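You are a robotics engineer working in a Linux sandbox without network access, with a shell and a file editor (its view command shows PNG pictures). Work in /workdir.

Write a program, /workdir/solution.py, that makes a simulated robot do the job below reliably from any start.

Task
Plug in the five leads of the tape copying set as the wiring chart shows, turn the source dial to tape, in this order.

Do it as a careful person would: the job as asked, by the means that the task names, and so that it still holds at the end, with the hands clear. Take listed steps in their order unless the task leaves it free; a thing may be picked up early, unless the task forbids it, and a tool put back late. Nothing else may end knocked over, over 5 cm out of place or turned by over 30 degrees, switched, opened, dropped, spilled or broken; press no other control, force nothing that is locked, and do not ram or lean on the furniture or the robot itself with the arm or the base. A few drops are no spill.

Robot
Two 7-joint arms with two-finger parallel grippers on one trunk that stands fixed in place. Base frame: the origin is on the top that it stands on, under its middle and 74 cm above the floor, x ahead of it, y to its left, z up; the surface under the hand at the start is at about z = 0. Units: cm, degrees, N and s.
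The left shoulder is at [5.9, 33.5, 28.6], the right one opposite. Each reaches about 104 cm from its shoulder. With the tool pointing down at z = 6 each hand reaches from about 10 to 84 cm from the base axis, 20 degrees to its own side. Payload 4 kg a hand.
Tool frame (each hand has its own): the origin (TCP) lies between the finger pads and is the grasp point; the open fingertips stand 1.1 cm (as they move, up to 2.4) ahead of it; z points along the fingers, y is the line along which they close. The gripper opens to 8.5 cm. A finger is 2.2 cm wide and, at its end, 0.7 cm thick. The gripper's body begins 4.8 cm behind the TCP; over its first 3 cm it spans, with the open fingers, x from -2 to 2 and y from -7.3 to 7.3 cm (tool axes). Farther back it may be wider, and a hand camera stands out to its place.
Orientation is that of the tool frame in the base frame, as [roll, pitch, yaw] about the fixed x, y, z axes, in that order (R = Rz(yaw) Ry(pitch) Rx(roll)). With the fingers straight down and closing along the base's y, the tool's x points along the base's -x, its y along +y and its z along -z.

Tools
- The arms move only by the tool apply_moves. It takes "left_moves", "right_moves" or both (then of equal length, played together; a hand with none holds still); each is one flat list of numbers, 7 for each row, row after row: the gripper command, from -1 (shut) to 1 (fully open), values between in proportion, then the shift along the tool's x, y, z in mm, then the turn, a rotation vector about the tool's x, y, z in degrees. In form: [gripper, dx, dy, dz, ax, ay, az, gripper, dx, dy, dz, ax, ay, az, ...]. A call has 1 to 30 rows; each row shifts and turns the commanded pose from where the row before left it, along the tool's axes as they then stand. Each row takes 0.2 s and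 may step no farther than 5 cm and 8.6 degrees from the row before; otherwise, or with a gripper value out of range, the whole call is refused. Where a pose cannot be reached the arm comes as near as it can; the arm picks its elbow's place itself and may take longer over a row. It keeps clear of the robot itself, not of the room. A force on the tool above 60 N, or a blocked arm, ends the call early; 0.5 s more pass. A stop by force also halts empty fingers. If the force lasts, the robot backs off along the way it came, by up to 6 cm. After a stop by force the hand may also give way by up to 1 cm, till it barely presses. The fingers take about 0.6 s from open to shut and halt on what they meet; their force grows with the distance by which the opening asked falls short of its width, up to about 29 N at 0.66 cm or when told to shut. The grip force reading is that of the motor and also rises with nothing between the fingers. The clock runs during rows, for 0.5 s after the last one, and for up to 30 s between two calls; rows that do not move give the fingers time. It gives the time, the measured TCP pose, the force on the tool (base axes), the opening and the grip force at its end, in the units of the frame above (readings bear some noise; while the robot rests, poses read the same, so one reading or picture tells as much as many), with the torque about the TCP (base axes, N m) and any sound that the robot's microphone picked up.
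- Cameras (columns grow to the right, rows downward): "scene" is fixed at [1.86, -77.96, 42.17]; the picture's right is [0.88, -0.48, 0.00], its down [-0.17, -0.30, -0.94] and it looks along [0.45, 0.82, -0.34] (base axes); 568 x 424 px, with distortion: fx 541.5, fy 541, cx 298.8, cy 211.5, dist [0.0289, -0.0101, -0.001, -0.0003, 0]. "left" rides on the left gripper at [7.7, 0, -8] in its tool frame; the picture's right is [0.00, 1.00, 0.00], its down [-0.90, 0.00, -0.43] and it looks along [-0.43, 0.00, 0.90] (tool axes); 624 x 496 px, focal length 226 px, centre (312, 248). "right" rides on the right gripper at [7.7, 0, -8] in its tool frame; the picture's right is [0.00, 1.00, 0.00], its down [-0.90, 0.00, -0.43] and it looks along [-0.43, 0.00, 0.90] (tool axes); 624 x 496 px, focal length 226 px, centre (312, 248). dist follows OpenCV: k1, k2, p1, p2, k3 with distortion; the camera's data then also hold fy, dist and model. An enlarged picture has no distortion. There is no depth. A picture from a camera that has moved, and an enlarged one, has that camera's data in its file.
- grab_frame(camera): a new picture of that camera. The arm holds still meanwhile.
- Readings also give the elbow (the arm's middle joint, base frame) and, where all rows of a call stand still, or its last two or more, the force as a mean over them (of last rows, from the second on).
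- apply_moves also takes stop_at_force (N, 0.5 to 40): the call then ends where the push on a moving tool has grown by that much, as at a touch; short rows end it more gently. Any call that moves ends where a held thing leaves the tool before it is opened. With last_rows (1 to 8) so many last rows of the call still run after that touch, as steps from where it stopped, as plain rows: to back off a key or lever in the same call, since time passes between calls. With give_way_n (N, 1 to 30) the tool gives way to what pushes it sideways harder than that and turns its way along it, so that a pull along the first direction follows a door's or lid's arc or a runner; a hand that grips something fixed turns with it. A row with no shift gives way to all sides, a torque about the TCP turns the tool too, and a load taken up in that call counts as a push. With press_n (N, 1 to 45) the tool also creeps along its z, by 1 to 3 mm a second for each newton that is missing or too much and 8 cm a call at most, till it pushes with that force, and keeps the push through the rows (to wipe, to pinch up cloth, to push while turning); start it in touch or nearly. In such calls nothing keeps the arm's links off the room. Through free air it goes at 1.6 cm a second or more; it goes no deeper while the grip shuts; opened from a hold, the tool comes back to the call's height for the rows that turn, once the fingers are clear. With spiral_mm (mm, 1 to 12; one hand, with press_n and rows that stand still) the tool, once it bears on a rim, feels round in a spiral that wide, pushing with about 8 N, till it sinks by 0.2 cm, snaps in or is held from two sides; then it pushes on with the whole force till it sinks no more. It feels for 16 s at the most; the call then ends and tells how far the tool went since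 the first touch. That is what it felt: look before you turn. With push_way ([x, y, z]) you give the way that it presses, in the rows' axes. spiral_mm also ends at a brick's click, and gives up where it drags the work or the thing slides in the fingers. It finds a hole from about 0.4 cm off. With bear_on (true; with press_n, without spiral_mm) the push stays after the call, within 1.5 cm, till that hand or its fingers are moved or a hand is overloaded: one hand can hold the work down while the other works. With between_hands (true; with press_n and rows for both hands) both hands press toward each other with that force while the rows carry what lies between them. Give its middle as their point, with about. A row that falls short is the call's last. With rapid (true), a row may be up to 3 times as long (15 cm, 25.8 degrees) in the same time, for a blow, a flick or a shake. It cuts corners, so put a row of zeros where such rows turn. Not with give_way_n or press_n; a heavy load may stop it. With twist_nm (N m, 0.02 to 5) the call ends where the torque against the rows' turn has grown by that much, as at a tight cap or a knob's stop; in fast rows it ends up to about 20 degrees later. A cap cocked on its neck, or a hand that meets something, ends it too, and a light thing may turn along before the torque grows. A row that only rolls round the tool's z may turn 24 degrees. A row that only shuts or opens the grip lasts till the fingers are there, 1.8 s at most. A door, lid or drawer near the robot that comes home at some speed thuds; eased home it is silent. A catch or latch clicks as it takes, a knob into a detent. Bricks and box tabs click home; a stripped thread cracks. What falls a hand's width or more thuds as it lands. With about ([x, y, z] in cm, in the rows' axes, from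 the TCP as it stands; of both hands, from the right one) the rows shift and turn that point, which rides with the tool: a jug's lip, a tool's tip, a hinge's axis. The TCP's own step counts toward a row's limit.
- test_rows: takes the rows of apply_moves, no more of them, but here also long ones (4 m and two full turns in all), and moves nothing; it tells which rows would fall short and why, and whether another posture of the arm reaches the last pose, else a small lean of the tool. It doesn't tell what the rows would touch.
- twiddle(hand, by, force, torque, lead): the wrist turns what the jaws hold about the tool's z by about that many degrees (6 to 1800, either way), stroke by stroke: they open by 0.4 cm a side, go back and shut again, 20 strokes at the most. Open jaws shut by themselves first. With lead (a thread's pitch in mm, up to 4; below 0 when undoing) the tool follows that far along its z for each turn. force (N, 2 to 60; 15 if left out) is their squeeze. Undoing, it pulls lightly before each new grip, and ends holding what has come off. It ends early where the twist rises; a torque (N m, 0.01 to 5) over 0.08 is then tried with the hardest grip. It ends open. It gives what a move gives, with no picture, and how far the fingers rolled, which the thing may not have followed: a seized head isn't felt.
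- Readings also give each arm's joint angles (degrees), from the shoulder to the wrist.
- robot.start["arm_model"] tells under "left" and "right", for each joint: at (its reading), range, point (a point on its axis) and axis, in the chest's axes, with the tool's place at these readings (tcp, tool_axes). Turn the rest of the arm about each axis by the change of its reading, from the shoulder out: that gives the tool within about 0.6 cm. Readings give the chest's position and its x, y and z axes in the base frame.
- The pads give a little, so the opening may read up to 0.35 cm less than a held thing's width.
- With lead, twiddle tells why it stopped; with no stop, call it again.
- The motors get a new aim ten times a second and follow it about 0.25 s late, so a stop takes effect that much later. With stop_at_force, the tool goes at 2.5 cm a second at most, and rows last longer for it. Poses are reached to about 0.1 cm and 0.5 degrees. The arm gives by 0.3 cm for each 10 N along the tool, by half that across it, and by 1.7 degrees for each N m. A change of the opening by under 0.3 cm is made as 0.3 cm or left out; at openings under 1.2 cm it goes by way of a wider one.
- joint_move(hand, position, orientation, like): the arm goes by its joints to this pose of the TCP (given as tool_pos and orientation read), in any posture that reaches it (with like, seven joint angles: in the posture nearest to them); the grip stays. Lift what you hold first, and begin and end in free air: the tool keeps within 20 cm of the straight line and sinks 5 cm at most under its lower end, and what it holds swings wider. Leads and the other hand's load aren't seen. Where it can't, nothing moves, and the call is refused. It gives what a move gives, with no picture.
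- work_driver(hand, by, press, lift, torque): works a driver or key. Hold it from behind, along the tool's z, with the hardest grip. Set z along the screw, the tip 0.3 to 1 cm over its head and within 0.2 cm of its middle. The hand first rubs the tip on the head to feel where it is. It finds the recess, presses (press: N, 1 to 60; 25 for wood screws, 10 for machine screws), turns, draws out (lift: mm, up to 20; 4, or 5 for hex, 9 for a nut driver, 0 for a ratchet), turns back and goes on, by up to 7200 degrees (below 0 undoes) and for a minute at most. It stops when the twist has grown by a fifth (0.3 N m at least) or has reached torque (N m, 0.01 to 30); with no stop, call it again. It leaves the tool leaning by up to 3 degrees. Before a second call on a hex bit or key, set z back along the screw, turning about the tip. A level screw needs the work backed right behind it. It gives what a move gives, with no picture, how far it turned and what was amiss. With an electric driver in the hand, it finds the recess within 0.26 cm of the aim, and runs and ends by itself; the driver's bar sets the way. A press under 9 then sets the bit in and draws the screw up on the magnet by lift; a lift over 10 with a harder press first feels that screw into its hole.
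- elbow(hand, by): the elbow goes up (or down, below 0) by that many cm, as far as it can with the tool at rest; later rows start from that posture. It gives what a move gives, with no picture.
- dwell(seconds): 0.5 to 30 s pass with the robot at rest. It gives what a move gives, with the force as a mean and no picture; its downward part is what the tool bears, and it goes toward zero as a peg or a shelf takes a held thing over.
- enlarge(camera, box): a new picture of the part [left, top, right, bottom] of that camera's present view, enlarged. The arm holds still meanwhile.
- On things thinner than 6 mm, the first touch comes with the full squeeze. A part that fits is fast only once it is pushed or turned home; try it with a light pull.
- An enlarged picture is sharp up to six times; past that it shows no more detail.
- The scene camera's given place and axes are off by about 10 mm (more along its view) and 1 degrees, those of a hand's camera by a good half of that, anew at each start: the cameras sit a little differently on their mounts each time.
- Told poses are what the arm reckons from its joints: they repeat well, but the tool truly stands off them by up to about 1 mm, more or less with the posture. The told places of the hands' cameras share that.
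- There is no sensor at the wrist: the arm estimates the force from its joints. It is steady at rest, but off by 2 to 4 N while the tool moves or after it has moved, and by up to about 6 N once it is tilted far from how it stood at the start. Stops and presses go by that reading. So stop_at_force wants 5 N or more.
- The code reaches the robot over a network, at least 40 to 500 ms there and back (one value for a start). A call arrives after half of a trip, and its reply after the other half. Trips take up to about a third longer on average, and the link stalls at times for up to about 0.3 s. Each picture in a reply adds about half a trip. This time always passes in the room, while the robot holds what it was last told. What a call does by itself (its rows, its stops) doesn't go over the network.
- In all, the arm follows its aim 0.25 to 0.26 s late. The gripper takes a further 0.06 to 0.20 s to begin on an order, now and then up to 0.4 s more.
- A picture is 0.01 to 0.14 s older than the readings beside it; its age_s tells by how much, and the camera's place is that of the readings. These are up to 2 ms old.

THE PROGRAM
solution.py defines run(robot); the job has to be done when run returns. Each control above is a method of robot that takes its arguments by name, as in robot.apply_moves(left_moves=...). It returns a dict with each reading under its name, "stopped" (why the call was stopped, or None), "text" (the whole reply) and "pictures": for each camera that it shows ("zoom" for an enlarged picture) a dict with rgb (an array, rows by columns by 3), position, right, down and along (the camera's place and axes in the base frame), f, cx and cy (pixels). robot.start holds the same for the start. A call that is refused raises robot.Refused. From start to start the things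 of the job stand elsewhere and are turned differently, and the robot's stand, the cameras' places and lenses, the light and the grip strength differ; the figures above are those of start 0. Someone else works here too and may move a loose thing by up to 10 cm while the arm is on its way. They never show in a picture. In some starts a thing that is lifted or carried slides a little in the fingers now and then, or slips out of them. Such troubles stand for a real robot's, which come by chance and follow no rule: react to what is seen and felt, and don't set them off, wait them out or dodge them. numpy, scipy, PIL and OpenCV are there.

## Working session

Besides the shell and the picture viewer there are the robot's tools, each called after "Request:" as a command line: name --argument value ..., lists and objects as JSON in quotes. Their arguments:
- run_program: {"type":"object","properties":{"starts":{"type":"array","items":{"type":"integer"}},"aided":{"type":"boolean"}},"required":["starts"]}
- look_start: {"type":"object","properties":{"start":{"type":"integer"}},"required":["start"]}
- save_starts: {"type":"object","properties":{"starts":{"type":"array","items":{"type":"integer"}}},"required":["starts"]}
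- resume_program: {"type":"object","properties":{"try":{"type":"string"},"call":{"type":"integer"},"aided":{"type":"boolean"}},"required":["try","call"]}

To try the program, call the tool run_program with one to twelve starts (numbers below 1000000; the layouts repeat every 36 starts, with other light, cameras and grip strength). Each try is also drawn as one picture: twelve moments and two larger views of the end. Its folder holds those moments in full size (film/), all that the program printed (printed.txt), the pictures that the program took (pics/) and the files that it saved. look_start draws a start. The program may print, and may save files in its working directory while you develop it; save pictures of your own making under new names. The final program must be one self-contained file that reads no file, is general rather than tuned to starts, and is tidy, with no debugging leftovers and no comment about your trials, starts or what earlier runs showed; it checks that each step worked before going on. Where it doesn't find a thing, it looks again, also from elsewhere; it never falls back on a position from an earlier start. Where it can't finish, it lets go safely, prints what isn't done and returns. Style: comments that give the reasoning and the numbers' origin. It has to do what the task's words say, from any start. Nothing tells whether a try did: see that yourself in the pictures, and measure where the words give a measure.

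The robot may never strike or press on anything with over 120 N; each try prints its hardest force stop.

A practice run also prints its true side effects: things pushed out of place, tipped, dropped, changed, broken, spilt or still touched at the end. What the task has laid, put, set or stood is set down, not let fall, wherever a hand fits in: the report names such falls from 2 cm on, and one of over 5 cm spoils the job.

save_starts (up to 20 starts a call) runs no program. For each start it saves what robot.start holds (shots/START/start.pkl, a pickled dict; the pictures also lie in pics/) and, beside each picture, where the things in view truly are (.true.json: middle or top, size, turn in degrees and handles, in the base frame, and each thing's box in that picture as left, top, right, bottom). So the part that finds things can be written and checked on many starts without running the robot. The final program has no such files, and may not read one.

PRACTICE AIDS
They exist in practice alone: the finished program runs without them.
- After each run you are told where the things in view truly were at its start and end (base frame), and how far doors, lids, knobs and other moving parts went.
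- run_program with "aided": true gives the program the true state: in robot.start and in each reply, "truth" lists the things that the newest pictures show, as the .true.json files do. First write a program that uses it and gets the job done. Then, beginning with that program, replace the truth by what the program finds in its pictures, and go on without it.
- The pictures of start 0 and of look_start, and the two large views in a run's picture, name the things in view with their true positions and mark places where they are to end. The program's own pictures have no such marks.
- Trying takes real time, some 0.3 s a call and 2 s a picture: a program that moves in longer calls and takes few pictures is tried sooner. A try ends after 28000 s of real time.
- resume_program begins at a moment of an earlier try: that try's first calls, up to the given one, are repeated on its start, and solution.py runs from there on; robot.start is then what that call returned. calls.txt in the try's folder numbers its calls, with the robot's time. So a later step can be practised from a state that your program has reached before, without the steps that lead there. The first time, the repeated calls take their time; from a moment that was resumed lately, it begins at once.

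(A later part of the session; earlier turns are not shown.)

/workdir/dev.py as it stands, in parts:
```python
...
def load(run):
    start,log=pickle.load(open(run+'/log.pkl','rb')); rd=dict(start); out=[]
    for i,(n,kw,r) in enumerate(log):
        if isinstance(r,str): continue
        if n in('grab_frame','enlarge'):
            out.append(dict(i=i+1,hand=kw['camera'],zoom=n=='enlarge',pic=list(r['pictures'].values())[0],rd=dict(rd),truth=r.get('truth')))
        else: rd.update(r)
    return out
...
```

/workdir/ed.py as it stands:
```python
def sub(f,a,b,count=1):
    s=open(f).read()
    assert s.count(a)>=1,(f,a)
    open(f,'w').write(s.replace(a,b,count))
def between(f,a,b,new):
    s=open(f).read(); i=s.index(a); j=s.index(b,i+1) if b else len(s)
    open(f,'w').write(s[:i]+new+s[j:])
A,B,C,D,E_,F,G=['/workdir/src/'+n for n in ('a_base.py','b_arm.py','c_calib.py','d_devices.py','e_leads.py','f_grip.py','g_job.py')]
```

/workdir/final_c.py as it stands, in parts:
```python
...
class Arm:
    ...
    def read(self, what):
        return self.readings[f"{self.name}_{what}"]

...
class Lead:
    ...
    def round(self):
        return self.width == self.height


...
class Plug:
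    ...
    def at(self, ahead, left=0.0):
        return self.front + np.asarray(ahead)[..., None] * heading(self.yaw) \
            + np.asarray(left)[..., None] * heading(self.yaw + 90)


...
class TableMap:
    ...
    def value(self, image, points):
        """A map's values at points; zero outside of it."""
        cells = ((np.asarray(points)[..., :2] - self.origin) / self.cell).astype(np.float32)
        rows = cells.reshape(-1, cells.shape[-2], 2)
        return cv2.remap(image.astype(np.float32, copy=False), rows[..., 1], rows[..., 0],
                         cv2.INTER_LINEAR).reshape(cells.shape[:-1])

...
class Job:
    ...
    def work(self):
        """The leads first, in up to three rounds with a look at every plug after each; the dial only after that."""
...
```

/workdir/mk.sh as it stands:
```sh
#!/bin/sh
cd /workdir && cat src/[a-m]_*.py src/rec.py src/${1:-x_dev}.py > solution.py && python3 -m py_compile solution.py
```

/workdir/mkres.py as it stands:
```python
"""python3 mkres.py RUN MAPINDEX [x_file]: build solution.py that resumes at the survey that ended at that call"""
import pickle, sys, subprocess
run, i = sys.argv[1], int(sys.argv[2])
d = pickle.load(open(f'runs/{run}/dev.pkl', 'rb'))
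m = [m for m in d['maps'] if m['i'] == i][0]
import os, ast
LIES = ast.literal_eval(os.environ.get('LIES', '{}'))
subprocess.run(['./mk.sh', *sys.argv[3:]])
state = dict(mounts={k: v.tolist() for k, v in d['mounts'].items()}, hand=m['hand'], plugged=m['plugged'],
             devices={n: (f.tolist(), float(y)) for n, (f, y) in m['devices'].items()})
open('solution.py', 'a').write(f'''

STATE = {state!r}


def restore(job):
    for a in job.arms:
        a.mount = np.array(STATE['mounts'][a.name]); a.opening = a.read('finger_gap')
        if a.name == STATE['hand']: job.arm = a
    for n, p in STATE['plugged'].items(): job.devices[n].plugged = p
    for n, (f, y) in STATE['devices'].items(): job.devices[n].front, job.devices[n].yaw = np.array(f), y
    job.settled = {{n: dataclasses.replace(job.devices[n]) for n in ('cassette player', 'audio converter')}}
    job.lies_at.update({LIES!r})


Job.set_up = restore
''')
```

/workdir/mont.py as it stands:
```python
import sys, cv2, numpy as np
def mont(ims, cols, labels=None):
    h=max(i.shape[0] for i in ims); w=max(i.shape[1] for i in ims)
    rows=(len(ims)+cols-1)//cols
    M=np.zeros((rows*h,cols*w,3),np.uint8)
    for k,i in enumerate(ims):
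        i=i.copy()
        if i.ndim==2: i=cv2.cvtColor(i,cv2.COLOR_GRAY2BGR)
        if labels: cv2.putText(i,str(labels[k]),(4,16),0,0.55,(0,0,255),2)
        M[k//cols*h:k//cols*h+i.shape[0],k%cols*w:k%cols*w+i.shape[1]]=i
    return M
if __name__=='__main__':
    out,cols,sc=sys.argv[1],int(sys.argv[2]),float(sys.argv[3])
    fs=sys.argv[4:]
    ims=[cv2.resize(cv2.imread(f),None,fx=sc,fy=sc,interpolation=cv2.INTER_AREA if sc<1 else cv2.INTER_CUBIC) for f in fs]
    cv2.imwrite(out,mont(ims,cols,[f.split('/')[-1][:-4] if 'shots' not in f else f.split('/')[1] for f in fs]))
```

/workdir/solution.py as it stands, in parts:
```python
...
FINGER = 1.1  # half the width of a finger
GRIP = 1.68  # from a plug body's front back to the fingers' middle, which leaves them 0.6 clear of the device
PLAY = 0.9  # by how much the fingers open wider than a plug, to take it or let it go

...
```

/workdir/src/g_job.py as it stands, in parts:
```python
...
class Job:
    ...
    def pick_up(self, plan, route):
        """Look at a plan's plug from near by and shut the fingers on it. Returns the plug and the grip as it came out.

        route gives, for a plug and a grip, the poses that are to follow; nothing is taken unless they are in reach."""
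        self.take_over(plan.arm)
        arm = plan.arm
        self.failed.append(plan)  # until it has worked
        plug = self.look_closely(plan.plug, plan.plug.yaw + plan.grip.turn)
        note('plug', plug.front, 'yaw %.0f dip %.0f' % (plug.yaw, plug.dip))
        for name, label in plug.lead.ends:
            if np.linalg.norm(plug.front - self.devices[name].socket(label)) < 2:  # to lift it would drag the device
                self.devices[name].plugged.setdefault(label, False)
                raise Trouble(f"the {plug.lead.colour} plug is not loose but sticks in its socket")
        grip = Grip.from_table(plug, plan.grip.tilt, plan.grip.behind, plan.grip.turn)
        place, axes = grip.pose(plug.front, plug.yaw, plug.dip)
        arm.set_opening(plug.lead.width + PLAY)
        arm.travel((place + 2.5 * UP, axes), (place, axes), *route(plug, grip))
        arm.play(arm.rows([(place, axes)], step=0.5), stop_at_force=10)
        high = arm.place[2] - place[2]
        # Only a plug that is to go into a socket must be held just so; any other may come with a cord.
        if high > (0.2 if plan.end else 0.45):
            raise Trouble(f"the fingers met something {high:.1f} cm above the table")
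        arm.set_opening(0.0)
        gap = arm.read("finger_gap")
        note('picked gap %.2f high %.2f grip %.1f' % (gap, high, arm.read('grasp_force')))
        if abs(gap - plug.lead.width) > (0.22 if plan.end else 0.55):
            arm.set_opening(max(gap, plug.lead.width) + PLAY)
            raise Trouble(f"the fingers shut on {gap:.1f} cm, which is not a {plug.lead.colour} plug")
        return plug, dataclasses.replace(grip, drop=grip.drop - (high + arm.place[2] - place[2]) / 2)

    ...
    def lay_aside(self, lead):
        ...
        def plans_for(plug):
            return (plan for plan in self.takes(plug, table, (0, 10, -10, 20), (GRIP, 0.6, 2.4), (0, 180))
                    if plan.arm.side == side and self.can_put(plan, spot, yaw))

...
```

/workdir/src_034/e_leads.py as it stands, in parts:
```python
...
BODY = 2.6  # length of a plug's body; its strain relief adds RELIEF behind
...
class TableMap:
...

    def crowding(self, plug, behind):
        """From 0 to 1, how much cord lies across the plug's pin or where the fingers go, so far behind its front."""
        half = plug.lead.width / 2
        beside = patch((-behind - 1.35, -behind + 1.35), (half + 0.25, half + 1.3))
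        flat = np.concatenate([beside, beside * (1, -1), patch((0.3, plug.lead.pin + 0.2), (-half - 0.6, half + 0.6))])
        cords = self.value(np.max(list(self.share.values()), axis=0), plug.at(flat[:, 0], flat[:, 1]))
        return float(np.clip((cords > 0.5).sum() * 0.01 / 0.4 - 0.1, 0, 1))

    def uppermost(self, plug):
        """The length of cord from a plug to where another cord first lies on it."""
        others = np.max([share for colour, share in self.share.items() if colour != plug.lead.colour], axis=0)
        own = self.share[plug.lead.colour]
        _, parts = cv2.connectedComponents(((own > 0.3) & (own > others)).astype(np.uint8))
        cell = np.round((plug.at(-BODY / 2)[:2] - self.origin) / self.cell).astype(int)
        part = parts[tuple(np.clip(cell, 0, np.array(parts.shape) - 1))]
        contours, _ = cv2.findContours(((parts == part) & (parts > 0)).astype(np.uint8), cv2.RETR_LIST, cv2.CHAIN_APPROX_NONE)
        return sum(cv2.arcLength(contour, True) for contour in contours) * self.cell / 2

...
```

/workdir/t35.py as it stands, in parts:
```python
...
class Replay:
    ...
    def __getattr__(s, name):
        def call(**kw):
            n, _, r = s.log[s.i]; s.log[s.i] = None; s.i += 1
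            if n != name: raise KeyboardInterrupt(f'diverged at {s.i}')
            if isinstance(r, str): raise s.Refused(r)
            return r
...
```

```bash
cd /workdir && cat > t36.py <<'E'
# replay a dev log with final_c and print, for every survey plug, the crowding parts at several grips
import pickle, sys, numpy as np, cv2
g = {}; exec(compile(open('final_c.py').read(), 'final_c', 'exec'), g)
class Replay:
    class Refused(Exception): pass
    def __init__(s, run): s.start, s.log = pickle.load(open(run + '/log.pkl', 'rb')); s.i = 0
    def __getattr__(s, name):
        def call(**kw):
            n, _, r = s.log[s.i]; s.log[s.i] = None; s.i += 1
            if n != name: raise KeyboardInterrupt(f'diverged at {s.i}')
            if isinstance(r, str): raise s.Refused(r)
            return r
        return call
patch = g['patch']; plain = g['Job'].loose_plugs
def area(t, plug, flat):
    return (t.value(np.max(list(t.share.values()), axis=0), plug.at(flat[:, 0], flat[:, 1])) > 0.5).sum() * 0.01
def loose(self, lead):
    plugs, t = plain(self, lead)
    for p in plugs:
        half = lead.width / 2; out = []
        for b in (0.6, 1.68, 2.4, 3.9):
            beside = patch((-b - 1.35, -b + 1.35), (half + 0.25, half + 1.3))
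            out.append(round(area(t, p, np.concatenate([beside, beside * (1, -1)])), 2))
        pin = area(t, p, patch((0.3, lead.pin + 0.2), (-half - 0.6, half + 0.6)))
        if max(out[1], pin) > 0.1: print(R.i, lead.colour, np.round(p.front[:2], 1), 'beside', out, 'pin', round(pin, 2))
    return plugs, t
g['Job'].loose_plugs = loose
for run in sys.argv[1:]:
    print(run); R = Replay(run)
    try: g['Job'](R).work()
    except BaseException as e: print('  ', repr(e))
E
timeout 560 python3 t36.py runs/042_start127 runs/042_start121 2>&1 | sed 's/np.float64//g'; python3 - <<'E'
from dev import *
import pickle
ims=[]
for r,i in (('042_start127',234),('042_start121',247)):
    m=[m for m in pickle.load(open(f'runs/{r}/dev.pkl','rb'))['maps'] if m['i']==i][0]
    ims.append(cv2.resize(m['rgb'][::-1,::-1,::-1],None,fx=1.3,fy=1.3))
cv2.imwrite('v/a.png',mont(ims,2,[234,247]))
E
```

```text
runs/042_start127
231 yellow [37.9 15.2] beside [(1.99), (1.26), (0.63), (0.0)] pin 0.05
231 yellow [38.5 13.9] beside [(1.69), (1.56), (0.86), (0.06)] pin 0.0
256 yellow [38.  15.2] beside [(2.01), (1.41), (0.75), (0.01)] pin 0.03
256 yellow [38.6 13.9] beside [(1.71), (1.61), (0.91), (0.08)] pin 0.0
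283 yellow [37.9 15.2] beside [(2.03), (1.26), (0.63), (0.0)] pin 0.05
283 yellow [38.5 13.9] beside [(1.66), (1.53), (0.84), (0.05)] pin 0.0
308 yellow [37.9 15.2] beside [(1.75), (1.01), (0.47), (0.0)] pin 0.05
308 yellow [38.6 13.8] beside [(1.44), (1.3), (0.68), (0.03)] pin 0.0
335 yellow [37.9 15.2] beside [(1.68), (1.01), (0.47), (0.0)] pin 0.05
335 yellow [38.6 13.8] beside [(1.36), (1.22), (0.63), (0.02)] pin 0.0
361 yellow [37.9 15.2] beside [(1.11), (0.51), (0.18), (0.0)] pin 0.01
361 yellow [38.8 13.6] beside [(0.84), (0.75), (0.35), (0.0)] pin 0.0
429 blue [34.7 -7. ] beside [(0.0), (0.16), (0.41), (0.66)] pin 0.0
429 blue [ 28.2 -28.5] beside [(0.0), (0.0), (0.0), (0.0)] pin 0.23
450 white [ 39.9 -18.9] beside [(0.0), (0.0), (0.0), (0.0)] pin 0.21
529 red [32.1 24.8] beside [(0.0), (0.0), (0.0), (0.0)] pin 0.12
681 blue [ 33.8 -33.7] beside [(0.0), (0.0), (0.0), (0.0)] pin 0.12
runs/042_start121
241 red [25.6  6.8] beside [(0.68), (1.24), (1.27), (0.31)] pin 0.07
241 red [23.7  6.1] beside [(1.53), (0.46), (0.03), (0.0)] pin 0.99
266 red [25.6  6.8] beside [(0.72), (1.28), (1.35), (0.33)] pin 0.08
266 red [23.8  6.2] beside [(1.6), (0.52), (0.05), (0.0)] pin 1.01
291 red [25.6  6.7] beside [(0.69), (1.28), (1.32), (0.33)] pin 0.06
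291 red [23.7  6.1] beside [(1.56), (0.49), (0.06), (0.0)] pin 0.96
316 red [25.6  6.8] beside [(0.73), (1.27), (1.31), (0.3)] pin 0.08
316 red [23.7  6.1] beside [(1.61), (0.52), (0.07), (0.0)] pin 0.93
451 red [26.6 16.5] beside [(0.0), (0.0), (0.0), (0.0)] pin 0.22
```

View /workdir/v/a.png

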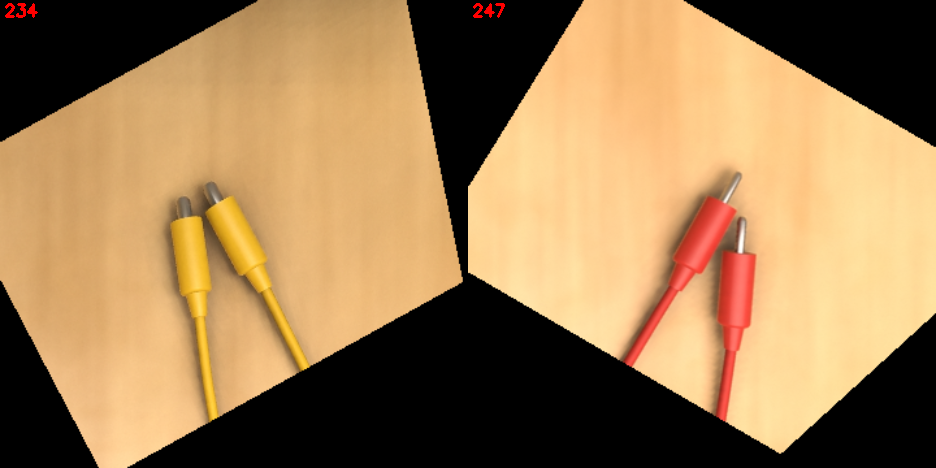

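```bash
cd /workdir && grep -n "0.6, 2.4\|0.55)" src/g_job.py && grep -n "def crowding" -A8 src/e_leads.py && python3 - <<'E'
from ed import *
between(E_, '    def crowding(self, plug, behind):', '    def uppermost(', '''    def crowding(self, plug, behind):
        """How much cord lies where the fingers go, so far behind the plug's front, and across its pin: up to 1 for each."""
        half, cords = plug.lead.width / 2, np.max(list(self.share.values()), axis=0)
        beside = patch((-behind - 1.35, -behind + 1.35), (half + 0.25, half + 1.3))
        parts = (np.concatenate([beside, beside * (1, -1)]), patch((0.3, plug.lead.pin + 0.2), (-half - 0.6, half + 0.6)))
        areas = [(self.value(cords, plug.at(*flat.T)) > 0.5).sum() * 0.01 for flat in parts]
        return float(np.clip(np.array(areas) / 0.4 - 0.1, 0, 1).sum())  # a centimetre of cord covers 0.4 square cm

''')
sub(F, '''PLAY = 0.9''', '''ANY_GRIP = (GRIP, 0.6, 2.4, BODY + FINGER + 0.2)  # for a plug that is only moved; the last is on its strain relief
PLAY = 0.9''')
sub(G, '(GRIP, 0.6, 2.4)', 'ANY_GRIP', 2)
sub(G, '''        if abs(gap - plug.lead.width) > (0.22 if plan.end else 0.55):
''', '''        if abs(gap - plug.lead.width) > 0.22 and (plan.end or not 0.45 < gap < plug.lead.width + 0.55):  # a cord is 0.4 thick
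''')
E
grep -n "ANY_GRIP" src/*.py; LIES="{'green':-50}" python3 mkres.py 042_start127 231; python3 -c "import ast;ast.parse(open('/workdir/solution.py').read())"
```

```text
375:        if abs(gap - plug.lead.width) > (0.22 if plan.end else 0.55):
404:            return (plan for plan in self.takes(plug, table, (0, 10, -10, 20), (GRIP, 0.6, 2.4), (0, 180))
457:        takes = [plan for plug in plugs for plan in self.takes(plug, table, (0, 10, -10, 20, -20), (GRIP, 0.6, 2.4), (0, 180))]
654:            seen = table.plugs(other, 0.55)
146:    def crowding(self, plug, behind):
147-        """From 0 to 1, how much cord lies across the plug's pin or where the fingers go, so far behind its front."""
148-        half = plug.lead.width / 2
149-        beside = patch((-behind - 1.35, -behind + 1.35), (half + 0.25, half + 1.3))
150-        flat = np.concatenate([beside, beside * (1, -1), patch((0.3, plug.lead.pin + 0.2), (-half - 0.6, half + 0.6))])
151-        cords = self.value(np.max(list(self.share.values()), axis=0), plug.at(flat[:, 0], flat[:, 1]))
152-        return float(np.clip((cords > 0.5).sum() * 0.01 / 0.4 - 0.1, 0, 1))
153-
154-    def uppermost(self, plug):
src/f_grip.py:8:ANY_GRIP = (GRIP, 0.6, 2.4, BODY + FINGER + 0.2)  # for a plug that is only moved; the last is on its strain relief
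src/g_job.py:404:            return (plan for plan in self.takes(plug, table, (0, 10, -10, 20), ANY_GRIP, (0, 180))
src/g_job.py:457:        takes = [plan for plug in plugs for plan in self.takes(plug, table, (0, 10, -10, 20, -20), ANY_GRIP, (0, 180))]
```

Request:
resume_program --try "042_start127" --call 231

```text
start 127: the program ran to its end; ended at 1522 s after 503 calls; force stops 0; side effects: none; picture: runs/045_start127/film.png
truly, at the start (base frame, cm): red lead middle [21.0, 34.1, 0.3]; red plug middle [33.2, 32.9, 0.6], turned -111.0 degrees; red plug middle [31.0, 26.9, 0.6], turned -111.0 degrees; yellow lead middle [24.1, 19.1, 0.3]; yellow plug middle [35.5, 14.8, 0.6], turned -126.0 degrees; yellow plug middle [31.2, 9.3, 0.6], turned -126.0 degrees; green lead middle [30.6, 10.3, 0.3]; green plug middle [42.7, 12.7, 0.6], turned -93.0 degrees; green plug middle [42.3, 6.3, 0.6], turned -93.0 degrees; white lead middle [28.4, -22.8, 0.3]; white plug middle [38.9, -16.2, 0.6], turned -68.0 degrees; white plug middle [40.2, -21.4, 0.6], turned -69.0 degrees; blue lead middle [19.1, -19.9, 0.4]; blue plug middle [31.7, -22.8, 0.6], turned -112.0 degrees; blue plug middle [26.8, -27.9, 0.7], turned -116.0 degrees; source dial middle [51.8, -8.0, 8.1], turned to 0.0 degrees (shut 0.0, open 120.0)
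truly, at the end (base frame, cm): red lead middle [34.3, 2.3, 1.9]; red plug middle [45.9, 8.7, 3.6], turned -90.0 degrees; red plug middle [45.8, -3.9, 3.6], turned -91.0 degrees; yellow lead middle [34.4, 28.9, 1.5]; yellow plug middle [45.7, 34.1, 3.6], turned -90.0 degrees; yellow plug middle [45.7, 24.5, 3.6], turned -90.0 degrees; green lead middle [34.7, -24.1, 1.7]; green plug middle [45.6, -15.5, 3.6], turned -91.0 degrees; green plug middle [45.9, -33.0, 3.6], turned -89.0 degrees; white lead middle [34.4, 6.0, 1.7]; white plug middle [45.9, 12.5, 3.6], turned -90.0 degrees; white plug middle [45.9, -0.3, 3.6], turned -91.0 degrees; blue lead middle [34.4, -16.9, 1.5]; blue plug middle [45.4, -11.6, 3.6], turned -91.0 degrees; blue plug middle [45.6, -23.1, 3.5], turned -92.0 degrees; source dial middle [52.8, -8.0, 8.1], turned to 120.0 degrees (shut 0.0, open 120.0)
truly, parts that move: source dial turns from 0 (shut) to 120 (open) degrees: 0 at the start, 0 to 120 on the way, 120 at the end
real 1536 seated 10 dial True started 0 troubles 0
```

```bash
cd /workdir && head -12 runs/045_start127/notes.txt | cut -c1-160; LIES="{'green':-50}" python3 mkres.py 042_start121 241
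```

```text
8 ASIDE yellow left Grip(tilt=0, drop=0.5, behind=3.9000000000000004, turn=0) cost 2.5 upper [51, 51] 1
14 stereo [37.34 13.31  0.68] dip -2.0 apart 40 [0.87, 0.85]
14 plug [38.48 13.95  0.6 ] yaw 29 dip -0
19 picked gap 0.73 high 0.02 grip 27.2
32 PLAN left white ('cassette player', 'PLAY L') 9 cost 0.4
43 socket cassette player PLAY L [47.11 12.44  3.63] yaw -0.2 pattern 0.0 like 0.83 share 1.00
49 stereo [ 38.81 -16.26   0.81] dip -0.0 apart 38 [0.96, 0.91]
49 plug [ 40.01 -15.76   0.6 ] yaw 22 dip -0
54 picked gap 1.19 high -0.02 grip 28.3
56 held -0.23 gap 1.19
59 pushed short 0.50 higher 0.06 [-2.1, -1.0, 1.8] False
60    step [-0.    0.01  0.  ] [-5.3, -0.7, 0.8]  
```

Request:
resume_program --try "042_start121" --call 241

```text
start 121: the program ran to its end; ended at 1429 s after 552 calls; force stops 0; side effects: none; picture: runs/046_start121/film.png
truly, at the start (base frame, cm): red lead middle [10.4, 9.1, 0.3]; red plug middle [22.1, 12.9, 0.6], turned -85.0 degrees; red plug middle [22.4, 6.5, 0.6], turned -87.0 degrees; yellow lead middle [22.3, 14.0, 0.3]; yellow plug middle [34.1, 11.8, 0.6], turned -116.0 degrees; yellow plug middle [31.3, 6.0, 0.6], turned -116.0 degrees; green lead middle [24.2, -10.3, 0.3]; green plug middle [36.4, -11.2, 0.6], turned -109.0 degrees; green plug middle [34.3, -17.3, 0.6], turned -109.0 degrees; white lead middle [20.8, -23.0, 0.3]; white plug middle [33.1, -21.9, 0.6], turned -100.0 degrees; white plug middle [32.0, -28.2, 0.6], turned -100.0 degrees; blue lead middle [22.5, -31.4, 0.3]; blue plug middle [34.5, -32.5, 0.5], turned -111.0 degrees; blue plug middle [32.2, -38.5, 0.5], turned -111.0 degrees; source dial middle [47.9, -17.0, 8.1], turned to 0.0 degrees (shut 0.0, open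 120.0)
truly, at the end (base frame, cm): red lead middle [29.3, -7.4, 1.7]; red plug middle [40.9, -1.3, 3.6], turned -90.0 degrees; red plug middle [40.7, -12.9, 3.6], turned -91.0 degrees; yellow lead middle [29.5, 17.4, 1.7]; yellow plug middle [40.7, 22.9, 3.6], turned -90.0 degrees; yellow plug middle [40.7, 14.5, 3.6], turned -90.0 degrees; green lead middle [29.7, -33.8, 1.7]; green plug middle [40.4, -24.5, 3.6], turned -91.0 degrees; green plug middle [40.7, -43.4, 3.6], turned -91.0 degrees; white lead middle [29.3, -3.2, 1.8]; white plug middle [40.9, 2.5, 3.6], turned -90.0 degrees; white plug middle [40.8, -9.3, 3.6], turned -91.0 degrees; blue lead middle [29.2, -26.9, 1.8]; blue plug middle [40.3, -20.6, 3.6], turned -91.0 degrees; blue plug middle [40.6, -33.6, 3.6], turned -94.0 degrees; source dial middle [47.7, -17.0, 8.1], turned to 120.0 degrees (shut 0.0, open 120.0)
truly, parts that move: source dial turns from 0 (shut) to 120 (open) degrees: 0 at the start, 0 to 120 on the way, 120 at the end
real 1441 seated 10 dial True started 1 troubles 1
```

```bash
cd /workdir; head -8 runs/046_start121/notes.txt | cut -c1-160; grep -n -B8 -A8 "TROUBLE" runs/046_start121/notes.txt | cut -c1-170; grep -n "STARTED" runs/046_start121/notes.txt; python3 mkfinal.py; diff final_c.py solution.py
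```

```text
8 ASIDE red left Grip(tilt=0, drop=0.5, behind=1.68, turn=0) cost 5.0 upper [22, 18] 0
17 stereo [24.49  7.25  0.72] dip -1.0 apart 41 [0.95, 0.96]
17 plug [25.62  6.61  0.6 ] yaw -30 dip -0
21 TROUBLE next_plug Trouble('the fingers met something 1.1 cm above the table')
33 ASIDE red left Grip(tilt=0, drop=0.5, behind=2.4, turn=0) cost 5.7 upper [22, 18] 1
42 stereo [22.46  6.1   0.72] dip -0.0 apart 37 [0.95, 0.95]
42 plug [23.76  6.    0.6 ] yaw -4 dip -0
47 picked gap 1.20 high 0.06 grip 33.1
1-8 ASIDE red left Grip(tilt=0, drop=0.5, behind=1.68, turn=0) cost 5.0 upper [22, 18] 0
2-17 stereo [24.49  7.25  0.72] dip -1.0 apart 41 [0.95, 0.96]
3-17 plug [25.62  6.61  0.6 ] yaw -30 dip -0
4:21 TROUBLE next_plug Trouble('the fingers met something 1.1 cm above the table')
5-33 ASIDE red left Grip(tilt=0, drop=0.5, behind=2.4, turn=0) cost 5.7 upper [22, 18] 1
6-42 stereo [22.46  6.1   0.72] dip -0.0 apart 37 [0.95, 0.95]
7-42 plug [23.76  6.    0.6 ] yaw -4 dip -0
8-47 picked gap 1.20 high 0.06 grip 33.1
9-60 PLAN left white ('cassette player', 'PLAY L') 9 cost 0.4
10-71 socket cassette player PLAY L [42.09  2.41  3.75] yaw -0.0 pattern 0.0 like 0.84 share 1.00
11-77 stereo [ 33.01 -21.98   0.84] dip -0.9 apart 44 [0.95, 0.96]
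12-77 plug [ 34.29 -22.21   0.6 ] yaw -10 dip -0
49:152 STARTED ('audio converter', 'IN L') [-1.3, -1.1, 1.3] [ 0.39 -0.17  0.96]
same code as src_031: False | lines 1492 | longest 128
663,664c663,664
<         """From 0 to 1, how much cord lies across the plug's pin or where the fingers go, so far behind its front."""
<         half = plug.lead.width / 2
---
>         """How much cord lies where the fingers go, so far behind the plug's front, and across its pin: up to 1 for each."""
>         half, cords = plug.lead.width / 2, np.max(list(self.share.values()), axis=0)
666,668c666,668
<         flat = np.concatenate([beside, beside * (1, -1), patch((0.3, plug.lead.pin + 0.2), (-half - 0.6, half + 0.6))])
<         cords = self.value(np.max(list(self.share.values()), axis=0), plug.at(flat[:, 0], flat[:, 1]))
<         return float(np.clip((cords > 0.5).sum() * 0.01 / 0.4 - 0.1, 0, 1))
---
>         parts = (np.concatenate([beside, beside * (1, -1)]), patch((0.3, plug.lead.pin + 0.2), (-half - 0.6, half + 0.6)))
>         areas = [(self.value(cords, plug.at(*flat.T)) > 0.5).sum() * 0.01 for flat in parts]
>         return float(np.clip(np.array(areas) / 0.4 - 0.1, 0, 1).sum())  # a centimetre of cord covers 0.4 square cm
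715a716
> ANY_GRIP = (GRIP, 0.6, 2.4, BODY + FINGER + 0.2)  # for a plug that is only moved; the last is on its strain relief
1019c1020,1023
<                 sightings += [(view.eye, seen) for seen in table.plugs(dataclasses.replace(lead, width=width))
---
>                 # The lead's other plug may lie right beside this one and look just as clear: the nearer one is meant.
>                 near = sorted(table.plugs(dataclasses.replace(lead, width=width)),
>                               key=lambda seen: np.linalg.norm(seen.at(-BODY / 2) - middle))
>                 sightings += [(view.eye, seen) for seen in near
1146c1150
<         if abs(gap - plug.lead.width) > (0.22 if plan.end else 0.55):
---
>         if abs(gap - plug.lead.width) > 0.22 and (plan.end or not 0.45 < gap < plug.lead.width + 0.55):  # a cord is 0.4 thick
1175c1179
<             return (plan for plan in self.takes(plug, table, (0, 10, -10, 20), (GRIP, 0.6, 2.4), (0, 180))
---
>             return (plan for plan in self.takes(plug, table, (0, 10, -10, 20), ANY_GRIP, (0, 180))
1227c1231
<         takes = [plan for plug in plugs for plan in self.takes(plug, table, (0, 10, -10, 20, -20), (GRIP, 0.6, 2.4), (0, 180))]
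---
>         takes = [plan for plug in plugs for plan in self.takes(plug, table, (0, 10, -10, 20, -20), ANY_GRIP, (0, 180))]
```

```bash
cd /workdir && cp solution.py final_d.py && python3 -c "print([36*(211+7*i)+l for i,l in enumerate((4,6,11,12,16,17,18,21,23,24,25,27))]); print([36*(1311+13*i)+l for i,l in enumerate((0,1,3,8,10,14,28,30,31,32,33,35))])"; grep -n "note(\|open(\|pickle" solution.py; df -h /workdir | tail -1; du -sh runs
```

```text
[7600, 7854, 8111, 8364, 8620, 8873, 9126, 9381, 9635, 9888, 10141, 10395]
[47196, 47665, 48135, 48608, 49078, 49550, 50032, 50502, 50971, 51440, 51909, 52379]
/dev/vda        252G   20G   62G  25% /
19G	runs
```

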